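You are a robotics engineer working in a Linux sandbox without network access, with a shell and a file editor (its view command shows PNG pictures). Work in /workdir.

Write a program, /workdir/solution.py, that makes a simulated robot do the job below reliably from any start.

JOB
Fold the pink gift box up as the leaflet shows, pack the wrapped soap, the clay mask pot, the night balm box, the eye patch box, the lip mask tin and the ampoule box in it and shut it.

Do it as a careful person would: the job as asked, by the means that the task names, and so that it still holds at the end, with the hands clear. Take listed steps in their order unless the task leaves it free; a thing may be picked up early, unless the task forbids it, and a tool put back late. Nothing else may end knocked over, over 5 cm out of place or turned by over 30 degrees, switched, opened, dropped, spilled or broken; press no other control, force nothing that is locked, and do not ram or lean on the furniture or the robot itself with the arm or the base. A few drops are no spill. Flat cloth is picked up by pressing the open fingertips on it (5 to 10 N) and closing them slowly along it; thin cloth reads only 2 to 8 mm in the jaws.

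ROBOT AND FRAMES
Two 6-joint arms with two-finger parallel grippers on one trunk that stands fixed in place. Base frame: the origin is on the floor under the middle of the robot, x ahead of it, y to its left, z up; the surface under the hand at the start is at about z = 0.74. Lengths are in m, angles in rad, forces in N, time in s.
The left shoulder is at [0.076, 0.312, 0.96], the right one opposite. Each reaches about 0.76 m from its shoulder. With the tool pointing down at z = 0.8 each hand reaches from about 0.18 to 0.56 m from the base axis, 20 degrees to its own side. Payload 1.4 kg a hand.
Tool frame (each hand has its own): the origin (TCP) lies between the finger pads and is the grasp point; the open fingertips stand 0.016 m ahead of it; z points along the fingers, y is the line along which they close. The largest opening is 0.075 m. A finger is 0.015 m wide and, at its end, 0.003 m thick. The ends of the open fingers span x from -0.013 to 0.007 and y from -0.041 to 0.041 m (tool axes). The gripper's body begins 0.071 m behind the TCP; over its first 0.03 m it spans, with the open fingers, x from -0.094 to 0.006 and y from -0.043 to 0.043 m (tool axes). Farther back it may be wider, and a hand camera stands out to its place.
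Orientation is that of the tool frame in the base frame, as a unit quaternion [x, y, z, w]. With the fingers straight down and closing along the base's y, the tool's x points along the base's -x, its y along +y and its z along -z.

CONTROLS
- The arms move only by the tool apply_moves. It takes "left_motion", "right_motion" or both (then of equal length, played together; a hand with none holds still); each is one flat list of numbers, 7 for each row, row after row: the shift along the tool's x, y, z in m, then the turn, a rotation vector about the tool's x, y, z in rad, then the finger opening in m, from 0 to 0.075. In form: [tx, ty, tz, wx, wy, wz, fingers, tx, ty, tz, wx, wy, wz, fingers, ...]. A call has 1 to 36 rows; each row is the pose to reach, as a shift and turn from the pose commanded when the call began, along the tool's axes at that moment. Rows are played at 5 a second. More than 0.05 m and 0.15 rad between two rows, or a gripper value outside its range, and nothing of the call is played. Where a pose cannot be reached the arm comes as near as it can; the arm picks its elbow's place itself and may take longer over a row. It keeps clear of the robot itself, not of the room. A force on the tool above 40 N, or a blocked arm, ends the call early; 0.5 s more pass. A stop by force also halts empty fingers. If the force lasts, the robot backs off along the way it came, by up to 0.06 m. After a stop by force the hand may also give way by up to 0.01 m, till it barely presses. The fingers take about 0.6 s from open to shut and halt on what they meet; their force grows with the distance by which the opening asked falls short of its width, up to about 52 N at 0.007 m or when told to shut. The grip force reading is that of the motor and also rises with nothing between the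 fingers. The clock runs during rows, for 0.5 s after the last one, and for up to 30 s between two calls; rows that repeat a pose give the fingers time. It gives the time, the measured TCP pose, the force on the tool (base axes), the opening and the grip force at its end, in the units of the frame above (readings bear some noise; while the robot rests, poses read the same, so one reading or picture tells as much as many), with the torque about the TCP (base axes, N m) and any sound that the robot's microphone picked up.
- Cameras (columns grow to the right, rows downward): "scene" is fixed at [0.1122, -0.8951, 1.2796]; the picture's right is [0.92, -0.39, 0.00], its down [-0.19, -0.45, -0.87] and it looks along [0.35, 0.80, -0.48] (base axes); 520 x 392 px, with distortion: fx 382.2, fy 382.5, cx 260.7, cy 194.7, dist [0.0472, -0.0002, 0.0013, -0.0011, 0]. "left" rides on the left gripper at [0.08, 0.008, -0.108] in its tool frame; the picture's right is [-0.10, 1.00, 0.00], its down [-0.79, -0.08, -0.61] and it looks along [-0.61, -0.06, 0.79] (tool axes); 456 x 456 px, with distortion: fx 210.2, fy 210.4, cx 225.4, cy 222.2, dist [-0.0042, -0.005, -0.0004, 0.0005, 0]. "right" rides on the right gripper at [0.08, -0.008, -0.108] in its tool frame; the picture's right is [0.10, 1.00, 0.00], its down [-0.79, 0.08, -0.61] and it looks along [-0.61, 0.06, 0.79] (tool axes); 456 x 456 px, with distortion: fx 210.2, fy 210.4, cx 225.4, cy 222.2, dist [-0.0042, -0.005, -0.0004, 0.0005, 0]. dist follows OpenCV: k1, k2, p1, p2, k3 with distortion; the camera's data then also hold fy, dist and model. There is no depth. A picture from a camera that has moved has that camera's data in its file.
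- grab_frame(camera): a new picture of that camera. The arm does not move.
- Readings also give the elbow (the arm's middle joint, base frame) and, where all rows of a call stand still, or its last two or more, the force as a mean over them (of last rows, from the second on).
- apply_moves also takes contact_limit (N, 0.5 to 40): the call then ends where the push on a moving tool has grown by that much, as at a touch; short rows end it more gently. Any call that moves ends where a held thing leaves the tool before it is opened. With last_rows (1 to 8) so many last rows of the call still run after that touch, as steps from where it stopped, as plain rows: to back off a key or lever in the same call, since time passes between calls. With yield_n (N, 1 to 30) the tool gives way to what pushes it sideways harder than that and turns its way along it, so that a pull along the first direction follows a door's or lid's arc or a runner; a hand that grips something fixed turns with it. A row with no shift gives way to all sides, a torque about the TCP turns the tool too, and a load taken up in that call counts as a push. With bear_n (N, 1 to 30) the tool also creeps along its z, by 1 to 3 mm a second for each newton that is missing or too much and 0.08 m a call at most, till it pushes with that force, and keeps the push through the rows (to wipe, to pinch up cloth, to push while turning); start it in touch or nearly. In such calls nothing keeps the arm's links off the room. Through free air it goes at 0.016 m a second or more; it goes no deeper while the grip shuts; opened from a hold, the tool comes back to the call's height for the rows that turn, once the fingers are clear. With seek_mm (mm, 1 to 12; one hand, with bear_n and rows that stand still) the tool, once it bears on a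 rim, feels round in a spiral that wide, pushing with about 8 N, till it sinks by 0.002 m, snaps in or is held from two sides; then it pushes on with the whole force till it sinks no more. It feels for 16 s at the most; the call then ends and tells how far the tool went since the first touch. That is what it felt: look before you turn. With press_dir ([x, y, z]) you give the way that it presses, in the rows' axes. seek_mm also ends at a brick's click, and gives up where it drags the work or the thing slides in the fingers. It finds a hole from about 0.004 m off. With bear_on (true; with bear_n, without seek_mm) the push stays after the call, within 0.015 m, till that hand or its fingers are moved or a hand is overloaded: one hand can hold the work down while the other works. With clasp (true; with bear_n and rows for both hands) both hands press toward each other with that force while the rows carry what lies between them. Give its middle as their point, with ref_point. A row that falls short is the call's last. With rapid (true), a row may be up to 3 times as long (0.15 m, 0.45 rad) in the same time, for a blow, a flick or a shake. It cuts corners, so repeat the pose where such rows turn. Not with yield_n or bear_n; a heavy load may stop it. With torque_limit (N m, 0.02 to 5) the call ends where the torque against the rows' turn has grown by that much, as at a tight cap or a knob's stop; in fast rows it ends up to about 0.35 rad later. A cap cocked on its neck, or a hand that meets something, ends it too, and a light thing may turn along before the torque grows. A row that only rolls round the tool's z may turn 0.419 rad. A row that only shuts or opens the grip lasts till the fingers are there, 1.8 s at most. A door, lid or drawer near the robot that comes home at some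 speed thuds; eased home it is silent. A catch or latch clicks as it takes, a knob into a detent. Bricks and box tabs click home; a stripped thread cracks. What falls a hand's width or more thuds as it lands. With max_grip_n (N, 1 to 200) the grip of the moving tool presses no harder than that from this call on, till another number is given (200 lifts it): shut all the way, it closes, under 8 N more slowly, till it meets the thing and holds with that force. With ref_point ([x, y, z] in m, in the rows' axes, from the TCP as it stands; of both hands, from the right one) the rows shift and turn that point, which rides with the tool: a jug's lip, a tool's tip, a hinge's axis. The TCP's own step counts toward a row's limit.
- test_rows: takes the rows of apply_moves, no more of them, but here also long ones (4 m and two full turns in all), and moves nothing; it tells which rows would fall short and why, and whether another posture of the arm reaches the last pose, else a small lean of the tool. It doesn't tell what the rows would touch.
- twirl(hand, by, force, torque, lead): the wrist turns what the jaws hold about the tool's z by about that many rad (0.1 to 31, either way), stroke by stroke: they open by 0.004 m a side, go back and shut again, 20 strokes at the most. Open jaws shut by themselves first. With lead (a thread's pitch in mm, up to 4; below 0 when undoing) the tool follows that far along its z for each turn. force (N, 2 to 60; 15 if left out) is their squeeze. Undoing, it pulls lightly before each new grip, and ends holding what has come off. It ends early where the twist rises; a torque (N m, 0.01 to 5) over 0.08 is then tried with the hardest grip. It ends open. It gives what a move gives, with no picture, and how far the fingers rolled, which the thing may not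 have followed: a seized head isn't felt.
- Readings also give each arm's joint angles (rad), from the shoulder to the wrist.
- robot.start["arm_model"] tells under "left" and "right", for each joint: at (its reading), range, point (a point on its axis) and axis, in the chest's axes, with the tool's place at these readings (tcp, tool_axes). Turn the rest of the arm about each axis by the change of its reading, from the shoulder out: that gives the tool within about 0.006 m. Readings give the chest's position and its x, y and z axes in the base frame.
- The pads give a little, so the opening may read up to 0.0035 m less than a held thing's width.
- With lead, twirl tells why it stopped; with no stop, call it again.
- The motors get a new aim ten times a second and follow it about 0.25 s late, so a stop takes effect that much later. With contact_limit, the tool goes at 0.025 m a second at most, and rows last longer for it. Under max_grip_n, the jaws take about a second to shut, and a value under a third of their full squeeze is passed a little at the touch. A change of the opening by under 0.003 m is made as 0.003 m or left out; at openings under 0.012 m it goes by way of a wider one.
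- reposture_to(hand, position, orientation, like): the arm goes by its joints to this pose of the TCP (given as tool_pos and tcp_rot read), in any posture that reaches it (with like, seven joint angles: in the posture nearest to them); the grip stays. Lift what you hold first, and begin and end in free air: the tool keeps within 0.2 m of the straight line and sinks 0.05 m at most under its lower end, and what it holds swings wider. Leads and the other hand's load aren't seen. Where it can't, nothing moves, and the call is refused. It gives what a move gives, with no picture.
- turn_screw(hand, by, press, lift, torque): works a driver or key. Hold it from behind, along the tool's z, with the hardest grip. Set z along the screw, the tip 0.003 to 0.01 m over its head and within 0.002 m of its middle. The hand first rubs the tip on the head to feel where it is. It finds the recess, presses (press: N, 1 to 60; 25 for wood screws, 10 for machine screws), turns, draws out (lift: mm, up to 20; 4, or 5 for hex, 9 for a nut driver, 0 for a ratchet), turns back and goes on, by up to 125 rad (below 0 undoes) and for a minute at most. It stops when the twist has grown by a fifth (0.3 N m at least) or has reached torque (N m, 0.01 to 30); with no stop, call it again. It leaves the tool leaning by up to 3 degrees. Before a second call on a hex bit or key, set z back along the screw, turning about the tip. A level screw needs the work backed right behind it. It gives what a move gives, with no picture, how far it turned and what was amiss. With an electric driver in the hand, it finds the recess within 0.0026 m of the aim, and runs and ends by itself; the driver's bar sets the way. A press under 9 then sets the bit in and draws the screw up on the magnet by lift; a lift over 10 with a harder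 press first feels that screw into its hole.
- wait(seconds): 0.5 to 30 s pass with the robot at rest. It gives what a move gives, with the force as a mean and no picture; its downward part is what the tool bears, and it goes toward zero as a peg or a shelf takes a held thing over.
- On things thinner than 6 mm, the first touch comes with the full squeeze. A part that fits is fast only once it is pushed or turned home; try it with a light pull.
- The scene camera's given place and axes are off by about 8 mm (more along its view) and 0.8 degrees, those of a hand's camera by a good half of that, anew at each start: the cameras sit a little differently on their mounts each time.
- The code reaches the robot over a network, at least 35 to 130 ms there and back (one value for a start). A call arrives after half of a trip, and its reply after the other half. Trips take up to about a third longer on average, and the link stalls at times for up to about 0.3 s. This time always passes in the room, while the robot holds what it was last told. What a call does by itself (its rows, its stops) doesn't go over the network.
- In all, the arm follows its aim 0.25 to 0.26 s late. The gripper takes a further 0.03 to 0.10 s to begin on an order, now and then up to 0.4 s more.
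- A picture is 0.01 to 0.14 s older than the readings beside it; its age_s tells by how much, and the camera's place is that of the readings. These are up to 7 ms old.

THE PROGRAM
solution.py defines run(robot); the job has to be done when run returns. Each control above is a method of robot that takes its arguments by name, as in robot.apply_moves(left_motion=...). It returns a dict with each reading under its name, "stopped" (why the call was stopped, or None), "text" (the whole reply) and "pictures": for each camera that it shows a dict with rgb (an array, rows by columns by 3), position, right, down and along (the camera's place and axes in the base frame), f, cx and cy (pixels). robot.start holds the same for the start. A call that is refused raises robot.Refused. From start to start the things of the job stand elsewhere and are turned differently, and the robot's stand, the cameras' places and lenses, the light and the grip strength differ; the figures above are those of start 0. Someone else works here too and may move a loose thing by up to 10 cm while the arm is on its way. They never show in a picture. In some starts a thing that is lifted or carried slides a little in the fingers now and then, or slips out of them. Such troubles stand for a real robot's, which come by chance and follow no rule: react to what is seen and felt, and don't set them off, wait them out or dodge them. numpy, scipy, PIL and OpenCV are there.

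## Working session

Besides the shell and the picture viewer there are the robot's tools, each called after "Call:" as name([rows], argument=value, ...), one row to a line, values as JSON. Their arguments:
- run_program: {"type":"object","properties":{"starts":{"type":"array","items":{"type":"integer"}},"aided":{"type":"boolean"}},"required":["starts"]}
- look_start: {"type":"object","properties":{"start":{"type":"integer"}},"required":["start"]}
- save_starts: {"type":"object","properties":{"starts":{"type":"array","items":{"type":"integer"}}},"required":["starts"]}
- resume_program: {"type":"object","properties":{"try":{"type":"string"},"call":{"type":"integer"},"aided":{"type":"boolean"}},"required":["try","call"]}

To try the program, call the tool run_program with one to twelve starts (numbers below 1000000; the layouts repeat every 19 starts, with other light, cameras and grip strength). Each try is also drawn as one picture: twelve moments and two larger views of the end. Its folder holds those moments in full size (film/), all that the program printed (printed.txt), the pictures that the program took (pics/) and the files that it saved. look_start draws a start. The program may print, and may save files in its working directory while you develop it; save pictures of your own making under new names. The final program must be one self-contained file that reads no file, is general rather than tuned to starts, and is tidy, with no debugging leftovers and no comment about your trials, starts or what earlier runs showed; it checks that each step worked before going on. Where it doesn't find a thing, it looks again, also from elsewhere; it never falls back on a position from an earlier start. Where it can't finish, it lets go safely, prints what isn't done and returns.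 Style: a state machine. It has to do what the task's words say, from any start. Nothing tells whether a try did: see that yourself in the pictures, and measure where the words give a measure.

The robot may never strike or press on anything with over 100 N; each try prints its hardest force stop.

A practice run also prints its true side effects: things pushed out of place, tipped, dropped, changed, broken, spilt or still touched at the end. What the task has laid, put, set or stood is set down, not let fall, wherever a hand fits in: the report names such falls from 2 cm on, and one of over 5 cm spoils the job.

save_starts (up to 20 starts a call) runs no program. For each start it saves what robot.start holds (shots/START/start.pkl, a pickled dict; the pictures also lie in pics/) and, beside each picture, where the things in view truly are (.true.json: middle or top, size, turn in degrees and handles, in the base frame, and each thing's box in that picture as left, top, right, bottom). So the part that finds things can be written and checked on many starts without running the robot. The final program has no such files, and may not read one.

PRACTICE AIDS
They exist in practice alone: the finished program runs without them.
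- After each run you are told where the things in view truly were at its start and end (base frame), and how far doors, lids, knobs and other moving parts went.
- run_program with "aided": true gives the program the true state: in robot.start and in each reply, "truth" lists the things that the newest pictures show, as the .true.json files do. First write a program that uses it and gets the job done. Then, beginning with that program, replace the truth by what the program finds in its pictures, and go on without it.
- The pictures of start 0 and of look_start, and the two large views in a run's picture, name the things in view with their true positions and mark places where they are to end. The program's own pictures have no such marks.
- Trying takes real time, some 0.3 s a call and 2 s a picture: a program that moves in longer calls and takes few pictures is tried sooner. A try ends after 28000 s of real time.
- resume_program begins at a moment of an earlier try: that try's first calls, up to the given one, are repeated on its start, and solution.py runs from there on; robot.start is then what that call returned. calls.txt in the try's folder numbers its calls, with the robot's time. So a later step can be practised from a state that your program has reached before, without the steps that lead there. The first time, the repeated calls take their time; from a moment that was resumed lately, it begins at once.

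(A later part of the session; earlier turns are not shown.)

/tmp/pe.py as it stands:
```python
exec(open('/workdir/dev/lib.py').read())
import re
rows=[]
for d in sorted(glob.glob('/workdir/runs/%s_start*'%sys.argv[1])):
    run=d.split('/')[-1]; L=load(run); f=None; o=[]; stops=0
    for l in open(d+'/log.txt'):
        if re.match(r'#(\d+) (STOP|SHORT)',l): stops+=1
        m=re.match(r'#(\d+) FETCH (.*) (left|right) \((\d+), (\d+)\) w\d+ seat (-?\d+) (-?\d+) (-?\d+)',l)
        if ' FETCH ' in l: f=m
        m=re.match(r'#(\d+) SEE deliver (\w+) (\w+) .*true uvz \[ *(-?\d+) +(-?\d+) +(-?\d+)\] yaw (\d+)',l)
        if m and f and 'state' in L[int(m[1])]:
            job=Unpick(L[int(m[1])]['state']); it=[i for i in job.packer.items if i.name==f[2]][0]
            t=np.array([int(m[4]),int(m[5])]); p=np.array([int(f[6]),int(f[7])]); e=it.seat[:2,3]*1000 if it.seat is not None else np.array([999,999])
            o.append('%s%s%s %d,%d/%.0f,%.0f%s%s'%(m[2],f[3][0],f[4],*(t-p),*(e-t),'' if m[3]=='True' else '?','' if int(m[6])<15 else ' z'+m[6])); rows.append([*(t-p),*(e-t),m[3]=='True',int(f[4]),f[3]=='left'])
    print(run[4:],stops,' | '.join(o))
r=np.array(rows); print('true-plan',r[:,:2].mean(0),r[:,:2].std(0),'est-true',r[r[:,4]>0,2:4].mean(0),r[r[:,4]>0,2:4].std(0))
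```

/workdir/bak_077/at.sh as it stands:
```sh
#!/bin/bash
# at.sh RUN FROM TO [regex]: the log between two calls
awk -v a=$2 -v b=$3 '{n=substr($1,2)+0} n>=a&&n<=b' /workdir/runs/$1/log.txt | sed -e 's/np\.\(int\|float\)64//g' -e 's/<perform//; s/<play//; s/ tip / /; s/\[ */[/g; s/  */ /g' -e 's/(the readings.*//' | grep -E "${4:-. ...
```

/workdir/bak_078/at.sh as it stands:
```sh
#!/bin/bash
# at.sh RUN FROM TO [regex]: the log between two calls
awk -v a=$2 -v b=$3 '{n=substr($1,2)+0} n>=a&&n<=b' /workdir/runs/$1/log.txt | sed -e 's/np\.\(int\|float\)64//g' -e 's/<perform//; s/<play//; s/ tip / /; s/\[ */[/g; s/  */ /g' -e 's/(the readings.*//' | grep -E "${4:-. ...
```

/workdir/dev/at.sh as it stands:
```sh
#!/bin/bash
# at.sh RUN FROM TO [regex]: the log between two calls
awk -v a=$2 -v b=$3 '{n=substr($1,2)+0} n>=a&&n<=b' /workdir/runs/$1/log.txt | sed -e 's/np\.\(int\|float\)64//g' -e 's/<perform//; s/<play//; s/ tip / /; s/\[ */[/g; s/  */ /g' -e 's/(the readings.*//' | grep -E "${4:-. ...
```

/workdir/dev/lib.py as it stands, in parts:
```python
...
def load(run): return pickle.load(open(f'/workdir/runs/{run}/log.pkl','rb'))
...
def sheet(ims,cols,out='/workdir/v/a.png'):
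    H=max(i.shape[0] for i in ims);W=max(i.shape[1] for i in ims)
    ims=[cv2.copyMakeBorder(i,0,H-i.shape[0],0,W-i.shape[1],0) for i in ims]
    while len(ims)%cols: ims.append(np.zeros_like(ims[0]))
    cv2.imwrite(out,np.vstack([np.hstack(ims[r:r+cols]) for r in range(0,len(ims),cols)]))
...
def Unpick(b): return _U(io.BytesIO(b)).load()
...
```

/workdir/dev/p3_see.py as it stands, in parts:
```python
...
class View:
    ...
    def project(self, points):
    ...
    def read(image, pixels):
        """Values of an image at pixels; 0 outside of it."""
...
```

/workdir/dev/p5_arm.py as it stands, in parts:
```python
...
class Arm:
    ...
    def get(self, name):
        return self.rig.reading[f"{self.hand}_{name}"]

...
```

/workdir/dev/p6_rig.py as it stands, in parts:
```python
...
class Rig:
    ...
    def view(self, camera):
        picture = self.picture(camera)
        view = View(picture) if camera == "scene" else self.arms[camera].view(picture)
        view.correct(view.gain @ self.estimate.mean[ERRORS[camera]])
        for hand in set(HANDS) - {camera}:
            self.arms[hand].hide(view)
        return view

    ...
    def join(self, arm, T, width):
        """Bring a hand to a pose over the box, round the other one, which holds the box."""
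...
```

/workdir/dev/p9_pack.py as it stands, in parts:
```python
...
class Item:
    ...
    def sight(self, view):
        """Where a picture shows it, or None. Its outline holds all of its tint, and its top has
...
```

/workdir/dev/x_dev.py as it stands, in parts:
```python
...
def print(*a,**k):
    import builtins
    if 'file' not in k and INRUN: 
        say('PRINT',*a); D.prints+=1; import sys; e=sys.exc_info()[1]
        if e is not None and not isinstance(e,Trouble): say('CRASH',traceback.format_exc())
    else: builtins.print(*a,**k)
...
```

```bash
cd /workdir; cat /tmp/pe3.py; python3 /tmp/pe3.py 080
```

```text
exec(open('/workdir/dev/lib.py').read())
import re
rows=[]
for d in sorted(sum([glob.glob('/workdir/runs/%s_start*'%k) for k in sys.argv[1:]],[])):
    run=d.split('/')[-1]; L=load(run); f=None; lines=open(d+'/log.txt').read().split('\n')
    for i,l in enumerate(lines):
        m=re.match(r'#(\d+) FETCH (.*) (left|right) \((\d+), (\d+)\) w\d+ seat (-?\d+) (-?\d+) (-?\d+)',l)
        if ' FETCH ' in l: f=m; i0=i
        m=re.match(r'#(\d+) SEE deliver (\w+) (\w+) .*true uvz \[ *(-?\d+) +(-?\d+) +(-?\d+)\] yaw (\d+)',l)
        if m and f and 'state' in L[int(m[1])]:
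            n=int(m[1]); job=Unpick(L[n]['state']); rig=job.rig; h=f[3]; arm=rig.arms[h]; it=[x for x in job.packer.items if x.name==f[2]][0]
            if f[2] not in L[n]['fresh']: continue
            T=meas(L[n]['last'],h); x=unit(T[:3,0]*[1,1,0]); y=np.cross(UP,x); B=rig.place[:3,:3]
            e=B@np.r_[np.array([int(m[4]),int(m[5])])-[int(f[6]),int(f[7])],0]
            # where the hand really stood relative to its goal when it let go, and the glance error
            sd=[z for z in lines[i0:i] if 'set_down<deliver' in z]; er=np.array([int(v) for v in re.search(r'err \[(.*?)\]',sd[-2])[1].split()])
            gl=[z for z in lines[i0:i] if 'GLANCE' in z][-1]; ge=np.r_[[float(v) for v in re.search(r'err \[(.*?)\]',gl)[1].split()][:2],0]
            tk=[z for z in lines[i0:i] if 'take<fetch' in z]; nt=int(tk[-2].split()[0][1:]); xt=unit(meas(L[nt]['last'],h)[:3,0]*[1,1,0]); et=np.array([int(v) for v in re.search(r'err \[(.*?)\]',tk[-2])[1].split()])
            se=[z for z in lines[i0:i] if 'SEE take' in z][-1]; ms=re.search(f[2][:3]+r' (-?\d+),(-?\d+)',se.split('|',1)[1]); es=np.array([int(ms[1]),int(ms[2]),0]) if ms else np.zeros(3)
            rows.append([[g[0] for g in GOODS].index(f[2]),h=='left',int(f[4]),e@x,e@y,er@x,er[2],ge@x,et@xt,et[2],es@xt,x@B[:,1]])
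r=np.array(rows); np.save('/tmp/pe3.npy',r)
print('pitch n along across | hand err x z | glance | take err x z | seen')
for p in (0,10,20,30):
    s=r[(r[:,2]==p)|((p==30)&(r[:,2]>30))]; print(p,len(s),s[:,3:11].mean(0).round(1),s[:,3:11].std(0).round(1))
for k in range(6):
    s=r[r[:,0]==k]; print(GOODS[k][0][:4],len(s),s[:,2].mean().round(),s[:,3:11].mean(0).round(1),s[:,3:5].std(0).round(1))
A=np.c_[np.ones(len(r)),r[:,2]/10,r[:,5:10]]; c,*_=np.linalg.lstsq(A,r[:,3],rcond=None); print(c.round(2),r[:,3].std(),(r[:,3]-A@c).std())
print(np.histogram(r[:,11],[-1,-.7,.7,1])[0])
pitch n along across | hand err x z | glance | take err x z | seen
0 31 [ 0.7  0.1 -0.3  0.3 -0.7 -0.  -1.  -2. ] [3.1 1.8 0.8 1.3 3.1 1.1 1.5 4.5]
10 12 [ 0.3 -1.1 -0.   0.3 -0.1 -0.4 -0.1 -2. ] [3.1 2.  1.3 1.2 1.7 1.1 1.1 2.9]
20 26 [-0.5 -1.   0.1  0.  -0.8 -0.9 -0.5 -2.7] [4.7 1.5 1.  1.  2.5 1.8 1.5 4.2]
30 3 [-3.7 -0.2  0.3  0.  -3.5 -2.4  0.7 -2.4] [0.9 0.8 1.8 0.8 1.3 0.4 1.2 1.5]
lip  12 7.0 [ 0.9  0.1  0.1  0.6  0.  -1.  -0.3 -1.2] [2.8 1.9]
eye  12 7.0 [ 0.3  0.9 -0.3 -0.2 -1.6  0.3 -0.2 -3.2] [3.4 0.8]
clay 12 10.0 [ 0.3 -1.5 -0.5  0.9  0.  -1.1 -0.3 -1.5] [5.4 1.9]
wrap 12 12.0 [-0.  -1.2 -0.1 -0.1  0.1  0.2 -1.  -1.9] [3.2 1.8]
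nigh 12 15.0 [-1.3  0.1 -0.   0.2 -1.5 -0.4 -0.4 -2.4] [4. 1.]
ampo 12 11.0 [-0.3 -1.5  0.2 -0.2 -1.5 -1.  -1.2 -3.6] [3.1 1.3]
[ 1.38 -1.37  0.19  0.14 -0.04 -0.62  0.6 ] 3.828223254417437 3.4492313483000148
[14 31 27]
```

```bash
cd /workdir; cat dev/lib.py; cat dev/p5_room.py; sed -n 1,95p dev/p3_see.py
```

```text
import pickle,json,glob,os,sys,time
for f in sorted(glob.glob('/workdir/dev/p[1-9]*_*.py')): exec(compile(open(f).read(),f,'exec'))
np.set_printoptions(linewidth=200,suppress=True,precision=3)
def load(run): return pickle.load(open(f'/workdir/runs/{run}/log.pkl','rb'))
def meas(l,h): return pose(Rotation.from_quat(l[h+'_tcp_rot']).as_matrix(),l[h+'_tool_pos'])
NAMES={'right side':'near','left side':'far','front wall':'front','wall top':'top','inner wall':'inner','back wall':'back','lid':'lid','lid flap':'flap','right lid wing':'near wing','left lid wing':'far wing','right front ear':'near front ear','left front ear':'far front ear','right back ear':'near back ear','left back ear':'far back ear'}
def truebox(T):
    b=T['pink gift box']; return Box(b['centre'][0],b['centre'][1],np.radians((b['yaw']+360)%360-180),{v:np.radians(T[k]['now']) for k,v in NAMES.items() if k in T})
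def draw(view,box,scale=2,reach=3,gamma=0.6):
    im=cv2.resize((255*(view.rgb[...,::-1]/255.)**gamma).astype(np.uint8),None,fx=scale,fy=scale,interpolation=cv2.INTER_CUBIC)
    e=Edges(view,box); m,s=e.match(reach)
    for p,o,l,k in zip(e.pixels,e.outline,e.line,s):
        cv2.circle(im,tuple(int(v) for v in ((p+0.5)*scale-0.5).round()),1,((0,255,0) if o else (255,0,0) if l else (255,255,0)) if k>0.2 else (0,0,255),-1)
    return im
def sheet(ims,cols,out='/workdir/v/a.png'):
    H=max(i.shape[0] for i in ims);W=max(i.shape[1] for i in ims)
    ims=[cv2.copyMakeBorder(i,0,H-i.shape[0],0,W-i.shape[1],0) for i in ims]
    while len(ims)%cols: ims.append(np.zeros_like(ims[0]))
    cv2.imwrite(out,np.vstack([np.hstack(ims[r:r+cols]) for r in range(0,len(ims),cols)]))
def truth(k):
    T={}
    for f in glob.glob(f'/workdir/shots/{k}/pics/*.true.json'):
        d=json.load(open(f)); d=d if isinstance(d,list) else d.get('things',d)
        for t in d: T[t['name'].replace('pink gift box ','')]=t
    return T
def start(k): return pickle.load(open(f'/workdir/shots/{k}/start.pkl','rb'))
class R_: pass
def mkrig(s):
    r=R_(); r.start=s; return Rig(r)
import io
class _U(pickle.Unpickler):
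    def persistent_load(s,i): return globals()[i]
def Unpick(b): return _U(io.BytesIO(b)).load()
def replay(L,n,k=0):
    """estimate before, views and groups of the look that ended at call n"""
    E,vs,groups=Unpick(L[n]['updates'][k]); views=[]
    for i,(cam,given,pivot,gain,free) in enumerate(vs):
        m=max(j for j in L if j<=n and cam in L[j]['pics'])
        v=View(L[m]['pics'][cam],cam); v.pose=v.given=given; v.pivot,v.gain,v.free=pivot,gain,(np.unpackbits(free)[:v.free.size].reshape(v.free.shape) if free.ndim==1 else free).astype(np.float32); views.append(v)
    return E,views,groups
def looks(L): return [n for n in L if 'updates' in L[n]]
def snapshot(run,n): return Unpick(load(run)[n]['state'])
def experiment():
    s=open('/tmp/e.py').read(); exec(s,globals())
def rig_at(L,n,E=None):
    r=R_(); r.start=L[0]['start']; rig=Rig(r); rig.reading=L[n]['last']
    if E: rig.estimate=E
    return rig
def box_err(E,T):
    b=truebox(T); c=carry(E.box.frame(),[0,0.002,0]); return np.array([(c[0]-b.x)*1000,(c[1]-b.y)*1000,np.degrees(E.mean[2]-b.yaw)])


# ---------------------------------------------------------------- the table

CELL = 0.005
PAPER = np.array([-0.08, 0.22])         # tint of the leaflet against that of the table
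GRID = np.stack(np.meshgrid(np.arange(0.0, 1.0, CELL), np.arange(-1.0, 0.7, CELL), [TABLE],
                            indexing="ij"), -1)[:, :, 0]


def cells(points):
    return ((np.asarray(points)[..., :2] - GRID[0, 0, :2]) / CELL).round().astype(np.int32)


def opened(mask, size):
    return cv2.morphologyEx(mask.astype(np.uint8), cv2.MORPH_OPEN, np.ones((size, size), np.uint8))


def closed(mask, size):
    return cv2.morphologyEx(mask.astype(np.uint8), cv2.MORPH_CLOSE, np.ones((size, size), np.uint8))


def largest(mask):
    """The largest connected part of a mask."""
    count, labels, stats, _ = cv2.connectedComponentsWithStats(mask.astype(np.uint8))
    return labels == (1 + np.argmax(stats[1:, cv2.CC_STAT_AREA]) if count > 1 else -1)


def hull(mask):
    filled = np.zeros(mask.shape, np.uint8)
    if mask.any():
        cv2.fillConvexPoly(filled, cv2.convexHull(cv2.findNonZero(mask.astype(np.uint8))), 1)
    return filled > 0


def distances(mask):
    """For each cell of the table's map, how far it is from the nearest cell outside a mask."""
    return cv2.distanceTransform(mask.astype(np.uint8), cv2.DIST_L2, 5) * CELL


class Room:
    """A map of where the table bears the box, and of what is in its way."""

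    def __init__(self, view, box):
        """From a picture of the whole table, whose colour is that round the box."""
        pixels, card = view.project(GRID), np.zeros(GRID.shape[:2], np.uint8)
        for polygon in np.split(cells(box.corners())[:, ::-1], CORNER_SPLITS):
            cv2.fillConvexPoly(card, polygon, 1)
        tint, light = view.read(view.tint, pixels), view.read(view.light, pixels)
        off = distances(card == 0)
        ring = (off > 0.015) & (off < 0.1) & (light > 2) & (GRID[..., 0] > box.x - 0.05)
        odd = np.linalg.norm(tint - np.median(tint[ring], 0), axis=-1)
        dark = np.median(light[ring]) - light
        wood = opened((odd < 0.08) & (dark < 0.6), 5)
        labels = cv2.connectedComponents(wood | (off < 0.025))[1]
        wood &= labels == labels[tuple(cells([box.x, box.y]))]
        self.inside = distances(hull(wood)) - CELL
        things = opened((odd > 0.15) & (off > 0.015) & (self.inside > 0.02), 3)
        self.clear = distances((closed(things, 9) == 0) & (GRID[..., 0] > SLAB - 0.055))
        paper = np.linalg.norm(tint - np.median(tint[ring], 0) - PAPER, axis=-1) < 0.13
        paper = hull(largest(closed(opened(paper & (dark < 0.5) & (self.inside > 0), 2), 3)))
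        foot = np.where(paper, GRID[..., 0], np.inf).min(0)
        self.leaflet = distances(~paper | (foot > foot.min() + 0.07))

    @staticmethod
    def at(field, points):
        """The value of a map under each of some points."""
        where = np.clip(cells(points), 0, np.array(field.shape) - 1)
        return field[where[..., 0], where[..., 1]]

    def least(self, field, T, points):
        """The least value of a map under some points, for each of some motions."""
        where = T[:, :2, :3] @ np.asarray(points).T + T[:, :2, 3:]
        return self.at(field, where.swapaxes(1, 2)).min(1)

    def spares(self, points):
        """Whether the middles of a hand's parts keep clear of the leaflet, which leans back."""
        return self.at(self.leaflet, points) + 0.3 * np.minimum(points[..., 2] - TABLE, 0.1) > 0.06

    def bears(self, T, points, spare):
        return self.least(self.inside, T, points) > spare if len(points) else True

    def spots(self):
        """Points of the table where a small thing may be put down."""
        return GRID[::4, ::4][(np.minimum(self.inside, self.clear - 0.015) > 0.045)[::4, ::4]]

    def leeway(self, model, T):
        """How far the box stays from other things, for each of some places of it."""
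        corners = model.corners()
        return self.least(self.clear, T, np.vstack([corners, (corners + np.roll(corners, 1, 0)) / 2]))

    def passable(self, model, now, shifts):
        """Which shifts of x, y and yaw keep the box on the table and clear of other things."""
        good = np.ones(len(shifts), bool)
        for measure, least in ((lambda T: self.least(self.inside, T, [[0, 0, 0], [0, -0.1, 0]]), 0.05),
                               (lambda T: self.leeway(model, T), 0.014)):
            least = min(least, measure(places(*now)[None])[0])
            for t in (1.0, 0.66, 0.33):
                good[good] = measure(places(*(now + t * shifts[good]).T)) >= least
        return good


# ---------------------------------------------------------------- pictures

PINK = 0.13                             # card is pinker than this, the table and greys are not
PINK_STEP = 0.55                        # from the table to the card
CORNER_SPLITS = np.cumsum([len(panel.corners) for panel in PANELS.values()])[:-1]


class View:
    """A picture with its camera."""

    def __init__(self, picture, camera="scene"):
        self.camera, self.gain = camera, np.eye(6)      # how the estimated errors move the camera
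        R = np.column_stack([picture["right"], picture["down"], picture["along"]])
        self.pose = pose(Rotation.from_matrix(R).as_matrix(), picture["position"])
        self.given = self.pose
        self.pivot = self.pose[:3, 3]       # the point about which the pose is in doubt
        self.focal = np.array([picture["f"], picture.get("fy", picture["f"])])
        self.centre = np.array([picture["cx"], picture["cy"]])
        self.dist = np.array(picture.get("dist", np.zeros(5)), float)
        self.rgb = np.asarray(picture["rgb"])[..., :3]
        logs = np.log(cv2.GaussianBlur(self.rgb.astype(np.float32), (0, 0), 0.7) + 4)
        self.light = logs.mean(2)
        self.tint = logs[..., ::2] - logs[..., 1:2]         # red and blue against green
        self.pink = self.tint.sum(2)
        self.free = np.ones(self.light.shape, np.float32)   # 0 where the robot is in the way
        self.votes = None

    def hide(self, points, margin):
        """Leave out the part of the picture that a convex body covers."""
        points = points[(points - self.pose[:3, 3]) @ self.pose[:3, 2] > 0]
        if len(points):
            hull = cv2.convexHull(self.project(points).round().astype(np.int32))
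            cv2.fillConvexPoly(self.free, hull, 0)
            cv2.polylines(self.free, [hull], True, 0, 2 * margin)

    def project(self, points):
        local = (np.asarray(points, float) - self.pose[:3, 3]) @ self.pose[:3, :3]
        depth = np.maximum(local[..., 2], 0.01)
        x, y = local[..., 0] / depth, local[..., 1] / depth
        k1, k2, p1, p2, _ = self.dist
        r2 = np.minimum(x * x + y * y, 2.5)
        grow = 1 + k1 * r2 + k2 * r2 * r2
        bent = np.stack([x * grow + 2 * p1 * x * y + p2 * (r2 + 2 * x * x),
                         y * grow + 2 * p2 * x * y + p1 * (r2 + 2 * y * y)], -1)
        return bent * self.focal + self.centre

    def rays(self, pixels):
        (fx, fy), (cx, cy) = self.focal, self.centre
        flat = cv2.undistortPoints(np.asarray(pixels, float).reshape(-1, 1, 2),
                                   np.array([[fx, 0, cx], [0, fy, cy], [0, 0, 1]]), self.dist)
        return np.c_[flat[:, 0], np.ones(len(flat))] @ self.pose[:3, :3].T

    def slope(self, points, normals):
        """How far each point moves along a picture direction for a step along x, y, z."""
        local = (points - self.pose[:3, 3]) @ self.pose[:3, :3]
        across = normals * self.focal / local[:, 2:]
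        along = -(across * local[:, :2]).sum(1) / local[:, 2]
        return np.c_[across, along] @ self.pose[:3, :3].T

    def cover(self, box):
        """How well the box covers what is pink, and leaves the table bare."""
        if self.votes is None:
            votes = np.interp(self.pink, [-0.15, -0.07, 0.14, 0.24], [-1, -0.3, -0.3, 1])
            self.votes = (votes * self.free)[::2, ::2].astype(np.float32)
        mask = np.zeros(self.votes.shape, np.uint8)
        corners = (self.project(box.corners()) * 4).round().astype(np.int32)
        for polygon in np.split(corners, CORNER_SPLITS):
            cv2.fillConvexPoly(mask, polygon, 1, shift=3)
        return float(self.votes[mask > 0].sum())

    def correct(self, twist):
        self.pose = twisted(self.given, twist, self.pivot)

    @staticmethod
    def read(image, pixels):
        """Values of an image at pixels; 0 outside of it."""
        where = np.asarray(pixels, np.float32)
        flat = where.reshape(-1, 2)
        flat = np.vstack([flat, np.zeros((-len(flat) % 1024 or 1024, 2), np.float32)])
        values = cv2.remap(image, flat.reshape(-1, 1024, 2), None, cv2.INTER_LINEAR)
        values = values.reshape(-1, *image.shape[2:])[:where.size // 2]
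        return values.reshape(where.shape[:-1] + image.shape[2:])

    def across(self, image, pixels, normals, offsets):
        """Profiles of an image across edges, smoothed along them."""
        lines = pixels[:, None] + offsets[None, :, None] * normals[:, None]
        beside = normals[:, None, ::-1] * [1, -1]
        return sum(self.read(image, lines + k * beside) for k in (-1.5, 0, 1.5)) / 3


def spaced(a, b, spacing=0.006):
    count = int(np.linalg.norm(b - a) / spacing)
    return [a + (b - a) * (i + 1) / (count + 1) for i in range(count)]
```

```bash
cd /workdir; cat > /tmp/sv.py <<'E'
exec(open('/workdir/dev/lib.py').read())
import re
# first scene picture of the packing in each run, with the guesses
ims=[]
for d in sorted(sum([glob.glob('/workdir/runs/%s*'%k) for k in sys.argv[1:]],[])):
    run=d.split('/')[-1]; L=load(run)
    ns=[n for n in L if 'state' in L[n] and L[n+1]['tag']=='pack'] if True else []
    if not ns: continue
    n=ns[0]; m=min(j for j in L if j>n and 'behold' in L[j]); k=max(j for j in L if j<m and 'scene' in L[j]['pics'])
    job=Unpick(L[n]['state']); rig=job.rig; rig.reading=L[k]['last']; rig.picture=lambda c: L[k]['pics'][c]
    v=rig.view('scene'); o=[]
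    im=(255*(v.rgb[...,::-1]/255.)**0.6).astype(np.uint8).copy()
    for it in job.packer.items:
        T=it.sight(v); t=L[m]['T'].get(it.name)
        o.append('-' if T is None else '%.0f'%(1000*np.linalg.norm(T[:2,3]-t['centre'][:2])))
        if T is not None: cv2.circle(im,tuple(int(x) for x in v.project(T[:3,3])),7,(0,255,0),1)
    print(run,' '.join(o),'light %.2f'%np.median(v.light), 'searches',sum('SEE search' in l for l in open(d+'/log.txt')))
    if run[-2:] in('55','59'): ims.append(cv2.resize(im[30:260,120:460],None,fx=2,fy=2))
    if run[-2:] in('55',): ims.append(cv2.resize((255*(L[852]['pics'][[c for c in L[852]['pics']][0]]['rgb'][...,::-1]/255.)**0.6).astype(np.uint8),(460,460)))
if ims: sheet(ims,2)
E
sed -i 's/if .state. in L\[n\] and L\[n+1\]/if "state" in L[n] and n+1 in L and L[n+1]/' /tmp/sv.py; python3 /tmp/sv.py 079 080
```

```text
079_start38 229 3 4 14 - - light 3.99 searches 3
079_start39 - - - - 5 3 light 4.05 searches 7
079_start40 - 1 - 7 - - light 3.83 searches 4
079_start43 - 5 - - - - light 4.03 searches 4
079_start44 6 7 7 5 7 - light 4.00 searches 3
079_start45 - 17 6 8 20 - light 4.07 searches 2
079_start46 - - - - 3 - light 3.84 searches 4
079_start47 - - 3 - 2 1 light 4.04 searches 4
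079_start48 214 - - - 3 - light 4.07 searches 2
079_start49 - - - - 6 - light 4.04 searches 6
079_start51 - 9 8 4 - - light 3.95 searches 2
079_start53 - 14 - - - - light 4.00 searches 19
080_start39 330 - - - 14 4 light 4.05 searches 8
080_start44 4 7 7 6 13 - light 4.00 searches 3
080_start49 - - - - 5 - light 4.04 searches 3
080_start53 273 14 - - - - light 4.01 searches 4
080_start54 - 3 - - - - light 4.08 searches 2
080_start55 280 - - - - - light 4.13 searches 34
080_start56 - - - - - - light 4.05 searches 5
080_start57 - 7 - - - - light 4.17 searches 4
080_start58 368 6 - - 1 - light 4.15 searches 2
080_start59 - - - - - - light 4.11 searches 52
080_start61 - 5 - - - - light 4.03 searches 3
080_start65 - 7 14 10 - 7 light 3.91 searches 3
```

View /workdir/v/a.png

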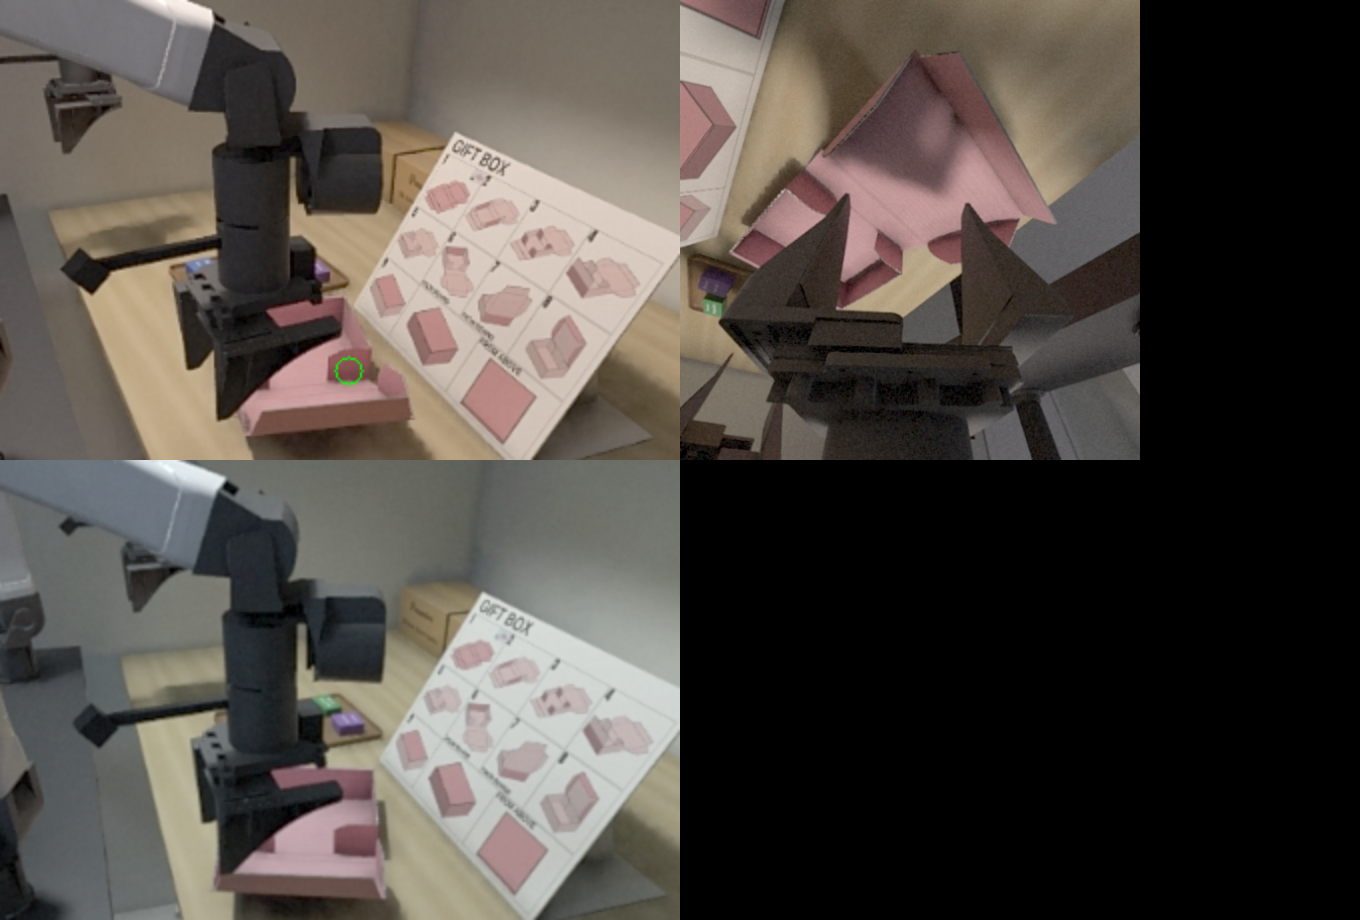

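```bash
cd /workdir; for r in 077 078 079; do python3 /tmp/pe.py $r | tail -1; done; cat > /tmp/sv2.py <<'E'
exec(open('/workdir/dev/lib.py').read())
for d in sorted(sum([glob.glob('/workdir/runs/%s*'%k) for k in sys.argv[1:]],[])):
    run=d.split('/')[-1]; L=load(run)
    n=sorted(n for n in L if 'state' in L[n])[1]; k=min(j for j in L if j>0 and 'scene' in L[j]['pics'])
    job=Unpick(L[n]['state']); rig=job.rig; rig.reading=L[k]['last']; rig.picture=lambda c: L[k]['pics'][c]
    v=rig.view('scene'); o=[]; P=[]
    for it in job.packer.items:
        T=it.sight(v); t=L[n]['T'].get(it.name)
        o.append('-' if T is None else '%.0f'%(1000*np.linalg.norm(T[:2,3]-t['centre'][:2])))
    print(run[-2:],' '.join(o),end=' | ')
E
python3 /tmp/sv2.py 078 079 080
```

```text
true-plan [0.155 1.   ] [2.968 4.812] est-true [ 0.289 -2.047] [2.355 4.478]
true-plan [0.636 1.818] [3.122 3.77 ] est-true [-0.377 -2.248] [2.303 3.566]
true-plan [0.901 2.042] [2.691 4.333] est-true [-0.314 -1.469] [2.218 4.914]
21 - 4 1 3 2 4 | 22 16 6 3 4 9 4 | 23 - 3 5 4 0 7 | 26 - 19 12 3 5 27 | 27 - 12 9 14 4 11 | 30 3 8 - 5 4 5 | 31 14 5 2 20 13 3 | 33 - 5 2 10 15 3 | 34 - 4 2 6 6 4 | 35 2 3 2 3 5 2 | 36 3 6 5 1 5 2 | 37 - 3 4 10 4 9 | 38 7 7 5 15 1 4 | 39 1 8 7 6 5 5 | 40 5 5 9 16 3 4 | 43 - 8 9 6 3 11 | 44 6 10 9 12 9 5 | 45 - 15 1 6 23 5 | 46 - 10 3 3 7 6 | 47 - 4 4 3 5 2 | 48 - 4 5 6 9 4 | 49 - 10 0 4 4 3 | 51 - 3 11 16 4 8 | 53 12 8 10 7 6 9 | 39 1 9 4 4 5 5 | 44 6 10 9 11 9 4 | 49 - 11 2 13 6 4 | 53 8 5 9 7 5 8 | 54 - 4 2 3 2 1 | 55 4 7 - 3 5 4 | 56 5 4 - 7 - 9 | 57 - 9 6 3 3 7 | 58 7 15 6 9 5 9 | 59 - 7 5 5 9 4 | 61 - 5 3 7 11 10 | 65 - 6 7 6 2 18 | 
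```

```bash
cd /workdir; F='s/ \(n.e\|f.e\|near\|far\|nw\|fw\|back\|lid\|flap\)[= ][-0-9/?]*//g'; echo 56; W=170 dev/at.sh 080_start56 384 400 | sed -e "$F" | grep -v "GLANCE\|LOOK"; echo; W=170 dev/at.sh 080_start56 492 512 "TURN|STROKE|LOOK|NOROOM|SLIDE"| sed -e "$F"; echo 61;  W=170 dev/at.sh 080_start61 448 464 | sed -e "$F"; echo 59; W=170 dev/at.sh 080_start59 10 135 "SLIDE|LOOK|NOROOM|STROKE" | sed -e "$F"; grep SHORT runs/080*/log.txt | cut -c1-220
```

```text
56
#384 travel<fly r [384 -89 70] err [-6 1 -3] w 74.9 g 0 F [6 3 -1] [378 -246 0 y-7 t0] top=1
#386 STROKE Claw ['inner'] (-1, -8, 40, 1.15)
#387 touch r [388 -89 13] err [-4 1 0] w 74.9 g 0 F [-2 -2 2] [378 -246 0 y-7 t0] top=1
#388 settle<touch r [391 -90 14] err [-1 0 0] w 74.9 g 0 F [-4 -3 3] [378 -246 0 y-7 t0] top=1
#389 touch r [391 -90 5] err [-1 0 1] w 74.9 g 0 F [-2 -1 3] [378 -246 0 y-7 t0] top=1
#390 touch r [391 -88 3] err [-1 1 2] w 74.9 g 0 F [-4 -3 4] [378 -246 0 y-7 t0] top=1
#391 touch r [391 -89 3] err [0 0 3] w 74.7 g 0 F [-5 -3 6] [378 -246 0 y-7 t0] top=1
#392 touch r [391 -89 2] err [-1 1 5] w 74.7 g 0 F [-5 -2 9] [378 -246 0 y-7 t0] top=1
#393 touch r [390 -89 2] err [-1 1 7] w 74.5 g 0 F [-3 -2 14] [378 -246 0 y-7 t0] top=1
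#394 press r [386 -89 0] err [3 6 10] w 74.5 g 0 F [3 0 23] [378 -246 0 y-7 t0] top=1
#395 bite r [387 -89 1] err [3 7 10] w 65.3 g 5 F [3 1 22] [378 -241 0 y-7 t0] top=1
#396 bite r [388 -89 1] err [5 7 11] w 63.0 g 14 F [1 1 23] [378 -240 0 y-7 t0] top=1
#397 press r [388 -90 3] err [7 3 10] w 62.8 g 13 F [2 1 24] [378 -240 0 y-7 t0] top=3 inner=3
#398 press r [390 -105 24] err [11 37 41] w 52.7 g 0 F [-3 -1 4] [378 -241 0 y-7 t0]
#398 STOP stopped in row 6 (right hand): the force on the tool passed its limit at 40 N 
#398 PRINT fold the front wall over: the right hand was stopped: stopped in row 6 (right hand): the force on the tool passed its limit at 40 N 
#399 let_go<take_turn l [260 380 199] err [0 -1 0] w 74.7 g 0 F [2 0 2] [378 -241 0 y-7 t0]
#400 let_go<take_turn r [391 -99 31] err [0 6 7] w 72.0 g 0 F [-1 -2 12] [378 -241 0 y-7 t0]

#496 TURN front_wall 6 t=785
#501 LOOK BAD True 0.80 at 0.394 -0.164 -6 err [1.4 2.8 0.2] front 36/28 inner 47/67 0.9s
#501 NOROOM 1s
#505 TURN front_wall 7 t=801
#508 LOOK good True 0.73 at 0.397 -0.161 -6 err [4.1 5.6 0.2] front 40/28? top 5/-1? inner 54/67 0.2s
#508 STROKE Tuck ['front', 'top', 'inner'] (-1, -12, -0.06, (-25.0))
61
#448 play l [439 -139 68] err [2 6 -6] w 74.7 g 1 F [-4 5 2] [439 -198 0 y2 t0] front=76 top=-1 inner=67
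#449 fold l [439 -134 61] err [3 2 -1] w 45.9 g 0 F [0 0 4] [439 -198 0 y2 t0] front=85 top=-1 inner=68
#450 settle<fold l [437 -134 60] err [0 1 -2] w 45.9 g 0 F [3 0 0] [439 -198 0 y2 t0] front=84 top=-1 inner=68
#451 settle<fold l [437 -134 60] err [0 1 -2] w 46.0 g 1 F [1 2 -1] [439 -198 0 y2 t0] front=84 top=-1 inner=68
#452 fold l [438 -140 56] err [1 -3 5] w 38.1 g 0 F [-2 3 2] [439 -198 0 y2 t0] front=91 inner=75
#453 settle<fold l [437 -139 53] err [0 -2 2] w 38.1 g 1 F [2 -2 0] [439 -198 0 y2 t0] front=90 inner=81
#454 settle<fold l [437 -139 52] err [0 -1 1] w 38.1 g 0 F [2 0 2] [439 -198 0 y2 t0] front=90 inner=83
#455 fold l [436 -140 50] err [0 -2 6] w 35.1 g 0 F [-4 7 6] [439 -198 0 y2 t0] front=91 top=3 inner=86
#456 fold l [436 -140 47] err [0 -4 9] w 31.6 g 4 F [-2 8 12] [439 -198 0 y2 t0] front=91 top=3 inner=93
#457 fold l [436 -137 39] err [0 -3 6] w 26.0 g 2 F [1 3 8] [439 -198 0 y2 t0] front=90 top=7 inner=116
#458 fold l [436 -135 37] err [0 -4 8] w 20.8 g 13 F [-5 8 11] [439 -198 0 y2 t0] front=90 top=13 inner=120
#459 fold l [437 -134 35] err [1 -7 9] w 18.0 g 14 F [2 0 14] [439 -198 0 y2 t0] front=90 top=20 inner=122
#460 fold l [447 -146 13] err [11 -24 -12] w 8.9 g 36 F [-22 27 2] [438 -196 0 y2 t0] front=90 top=51 inner=126
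#460 STOP stopped in row 3 (left hand): the force on the tool passed its limit at 48 N 
#460 PRINT fold the front wall over: the left hand was stopped: stopped in row 3 (left hand): the force on the tool passed its limit at 48 N 
#461 let_go<take_turn l [449 -148 16] err [2 -2 3] w 29.1 g 0 F [-6 6 -1] [440 -190 0 y2 t0] front=89 top=32 inner=120
#461 STOP stopped in row 3 (left hand): the force on the tool passed its limit at 46 N 
#462 let_go<take_turn r [449 -246 9] err [5 5 6] w 19.8 g 0 F [0 -1 4] [441 -192 5 y1 t4] front=89 top=31 inner=121
#464 back_out<withdraw l [421 -130 37] err [-3 17 -5] w 29.3 g 2 F [8 -6 -4] [440 -194 24 y2 t19] front=90 top=30 inner=122
59
#10 LOOK good True 0.67 at 0.388 -0.133 -28 err [4.1 3.7 0.6] 0.2s
#10 SLIDE by 60 -45 28 drag
#29 LOOK good True 0.88 at 0.454 -0.179 -11 err [4.6 4.3 -0.4] 0.2s
#29 SLIDE by 0 0 14 drag
#48 LOOK good True 0.82 at 0.453 -0.178 -11 err [3.7 5.6 -0.2] 0.2s
#48 SLIDE by 0 0 14 drag
#66 LOOK good True 0.82 at 0.453 -0.178 -11 err [3.1 5.9 -0.2] 0.2s
#66 SLIDE by 0 0 14 drag
#82 LOOK good True 0.83 at 0.452 -0.177 -11 err [2.6 6.6 -0.2] 0.2s
#82 SLIDE by 0 0 14 drag
#99 LOOK good True 0.83 at 0.452 -0.178 -11 err [2.4 5.4 -0.2] 0.2s
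#99 NOROOM 115s
#106 LOOK good True 0.83 at 0.453 -0.177 -11 err [2.9 5.7 -0.4] 0.1s
#106 SLIDE by 0 0 14 drag
#122 LOOK good True 0.81 at 0.465 -0.179 -4 err [2.6 4.2 0.3] 0.1s
#122 SLIDE by -30 0 0 drag
runs/080_start55/log.txt:#642 SHORT an: row 2 (row 2: joint 4 at its end (1 is at the shoulder); short by 0.011 m and 0.035 rad)
runs/080_start55/log.txt:#658 SHORT an: row 2 (row 2: joint 4 at its end (1 is at the shoulder); short by 0.012 m and 0.035 rad)
runs/080_start58/log.txt:#492 SHORT n: row 2 (row 2: the arm would meet the other arm; short by 0.006 m and 0.0 rad)
runs/080_start59/log.txt:#785 SHORT an: row 1 (row 1: the arm can't take that pose from this posture; short by 0.0 m and 0.07 rad)
runs/080_start61/log.txt:#571 SHORT n: row 1 (row 1: the arm would meet the robot's body; short by 0.012 m and 0.0 rad)
runs/080_start65/log.txt:#473 SHORT n: row 2 (row 2: the arm would meet the other arm; short by 0.015 m and 0.0 rad)
```

```bash
cd /workdir; ls; wc -l dev/p*.py dev/x_dev.py; cat dev/y.sh; cat dev/ed.py
```

```text
__pycache__
bak_070
bak_077
bak_078
bak_079
bak_080
dev
dev_bak1
pics
runs
shots
solution.py
start0
states
v
   171 dev/p1_core.py
   143 dev/p2_box.py
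   265 dev/p3_see.py
   186 dev/p4_know.py
   326 dev/p5_arm.py
   100 dev/p5_room.py
   385 dev/p6_rig.py
   321 dev/p7_fold.py
   476 dev/p8_wall.py
   358 dev/p9_pack.py
   135 dev/p9z_job.py
   150 dev/x_dev.py
  3016 total
#!/bin/bash
# usage: y.sh < experiment  (all tidy parts + harness + main(rig))
cd /workdir; cat dev/p[1-9]*_*.py dev/x_dev.py - > solution.py; python3 -m py_compile solution.py
def sub(f,a,b,n=1):
    f='/workdir/dev/'+f; s=open(f).read(); assert s.count(a)>=1,(f,a[:60]); assert n==0 or s.count(a)==n,(f,a[:60],s.count(a)); open(f,'w').write(s.replace(a,b))
def between(f,a,b,new):
    f='/workdir/dev/'+f; s=open(f).read(); assert s.count(a)==1,(f,a,s.count(a)); i=s.index(a); j=s.index(b,i+1) if b else len(s); open(f,'w').write(s[:i]+new+s[j:])
```

```bash
cd /workdir; cat dev/p9z_job.py
```

```text
# ---------------------------------------------------------------- the job

SIDES = ("near", "far")
EARS = [f"{side} {end} ear" for end in ("front", "back") for side in SIDES]


class Job:
    """The state machine. Each state judges by what was last seen whether its part is done. If it
    is, it names the next state; if not, it makes one stroke, whose outcome is looked at."""

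    STATES = (("find the box", "survey", 4),        # its part, its method, its turns at most
              ("raise the sides", "sides", 30),
              ("fold the ears in", "ears", 24),
              ("fold the front wall over", "front_wall", 30),
              ("fold the lid's wings and flap", "lid_tabs", 40),
              ("raise the back wall", "back_wall", 5),
              ("pack the goods", "pack", 45),
              ("shut the lid", "shut", 13))

    def __init__(self, robot):
        self.rig = Rig(robot)
        self.packer = Packer(self.rig)
        self.waiting, self.turns = list(self.STATES), 0
        self.tapped = set()                 # the wings that were pushed in since the last try to shut

    def run(self):
        while self.waiting and self.turns <= self.waiting[0][2]:
            self.take_turn()
        self.rig.let_go()
        left = ", ".join(part for part, _, _ in self.waiting)
        print(f"Not done: {left}." if left else "The box is packed and shut.")

    def take_turn(self):
        part, state, _ = self.waiting[0]
        try:
            self.rig.review()
            if getattr(self, state)():
                self.waiting, self.turns = self.waiting[1:], 0
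                return
        except Exception as trouble:
            print(f"{part}: {trouble}")
            self.rig.let_go()
            if self.rig.room and not self.rig.unseen:
                self.rig.unseen = self.rig.right, Stroke()
        self.turns += 1

    def angle(self, name):
        return raised(self.rig.box, name)

    def lifted(self, name, least, stroke):
        """Whether a panel's edge is high enough for a stroke, which needs more once it has failed."""
        return self.angle(name) > least + 3 * min(self.rig.tries[stroke.__name__, name], 3)

    @staticmethod
    def need(made):
        if not made:
            raise Trouble("there is no room for the next stroke")

    def survey(self):
        rig = self.rig
        for hand in HANDS:                  # the fingers show how each camera sits
            rig.view(hand)
        view = rig.view("scene")
        if not rig.estimate.find(view):
            raise Trouble("the box isn't in sight")
        rig.estimate.update([view])
        rig.look(rig.right)
        view.correct(rig.estimate.mean[ERRORS["scene"]])
        rig.room = Room(view, rig.box)
        rig.look(rig.left, (0.0, 0.12))
        return True

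    def sides(self):
        for name in SIDES:
            if self.angle(name) < 78:
                return self.need(scoop_side(self.rig, name) if self.lifted(name, 11, Scoop)
                                 else claw_up(self.rig, name))
        return True

    def ears(self):
        for name in EARS:
            if self.angle(name) < 68:
                return self.need(fork_ear(self.rig, name))
            if "back" in name and self.angle(name) < 87:
                return self.need(squeeze_ear(self.rig, name))
        return True

    def front_wall(self):
        wall, bend = self.angle("front"), self.angle("inner")
        if wall > 80 and (bend > 165 or latched(self.rig)):
            for name in ("top", "inner"):
                self.rig.estimate.assume(name, math.pi / 2, 0.03)
            return True
        return self.need(tuck_front(self.rig) if wall > 20 and bend > 50
                         else lift_front(self.rig) if bend > 70
                         else scoop_inner(self.rig) if self.lifted("inner", 11, Scoop)
                         else claw_up(self.rig, "inner"))

    def lid_tabs(self):
        for name in (*WINGS[::-1], "flap"):
            least, lasts = ((43, (108, 98)) if name == "flap" else
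                            (93 if self.rig.tries["Clamp", name] < 4 else 87, (136, 126, 116)))
            angle = self.angle(name)
            if angle < least:
                return self.need(clamp_down(self.rig, name) if angle > 55
                                 else self.lifted(name, 17, Pinch) and swing_up(self.rig, name, *lasts)
                                 or claw_up(self.rig, name))
        return True

    def back_wall(self):
        return self.angle("back") + self.angle("lid") > 12 or self.need(hoist_back(self.rig))

    def pack(self):
        return self.packer.step()

    def shut(self):
        slant = self.angle("back") + self.angle("lid")
        if slant > 176:
            return True
        if slant > 165:
            self.rig.unseen = self.rig.right, Stroke()
            raise Trouble("something holds the lid up")
        for name in WINGS:
            if (slant < 120 and name not in self.tapped
                    and self.angle(name) < 91 + 3 * self.rig.tries["Shut", "back", "lid"]):
                self.tapped.add(name)
                return self.need(tap_wing(self.rig, name))
        self.tapped = set()
        return self.need(shut_lid(self.rig))


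def run(robot):
    Job(robot).run()
```

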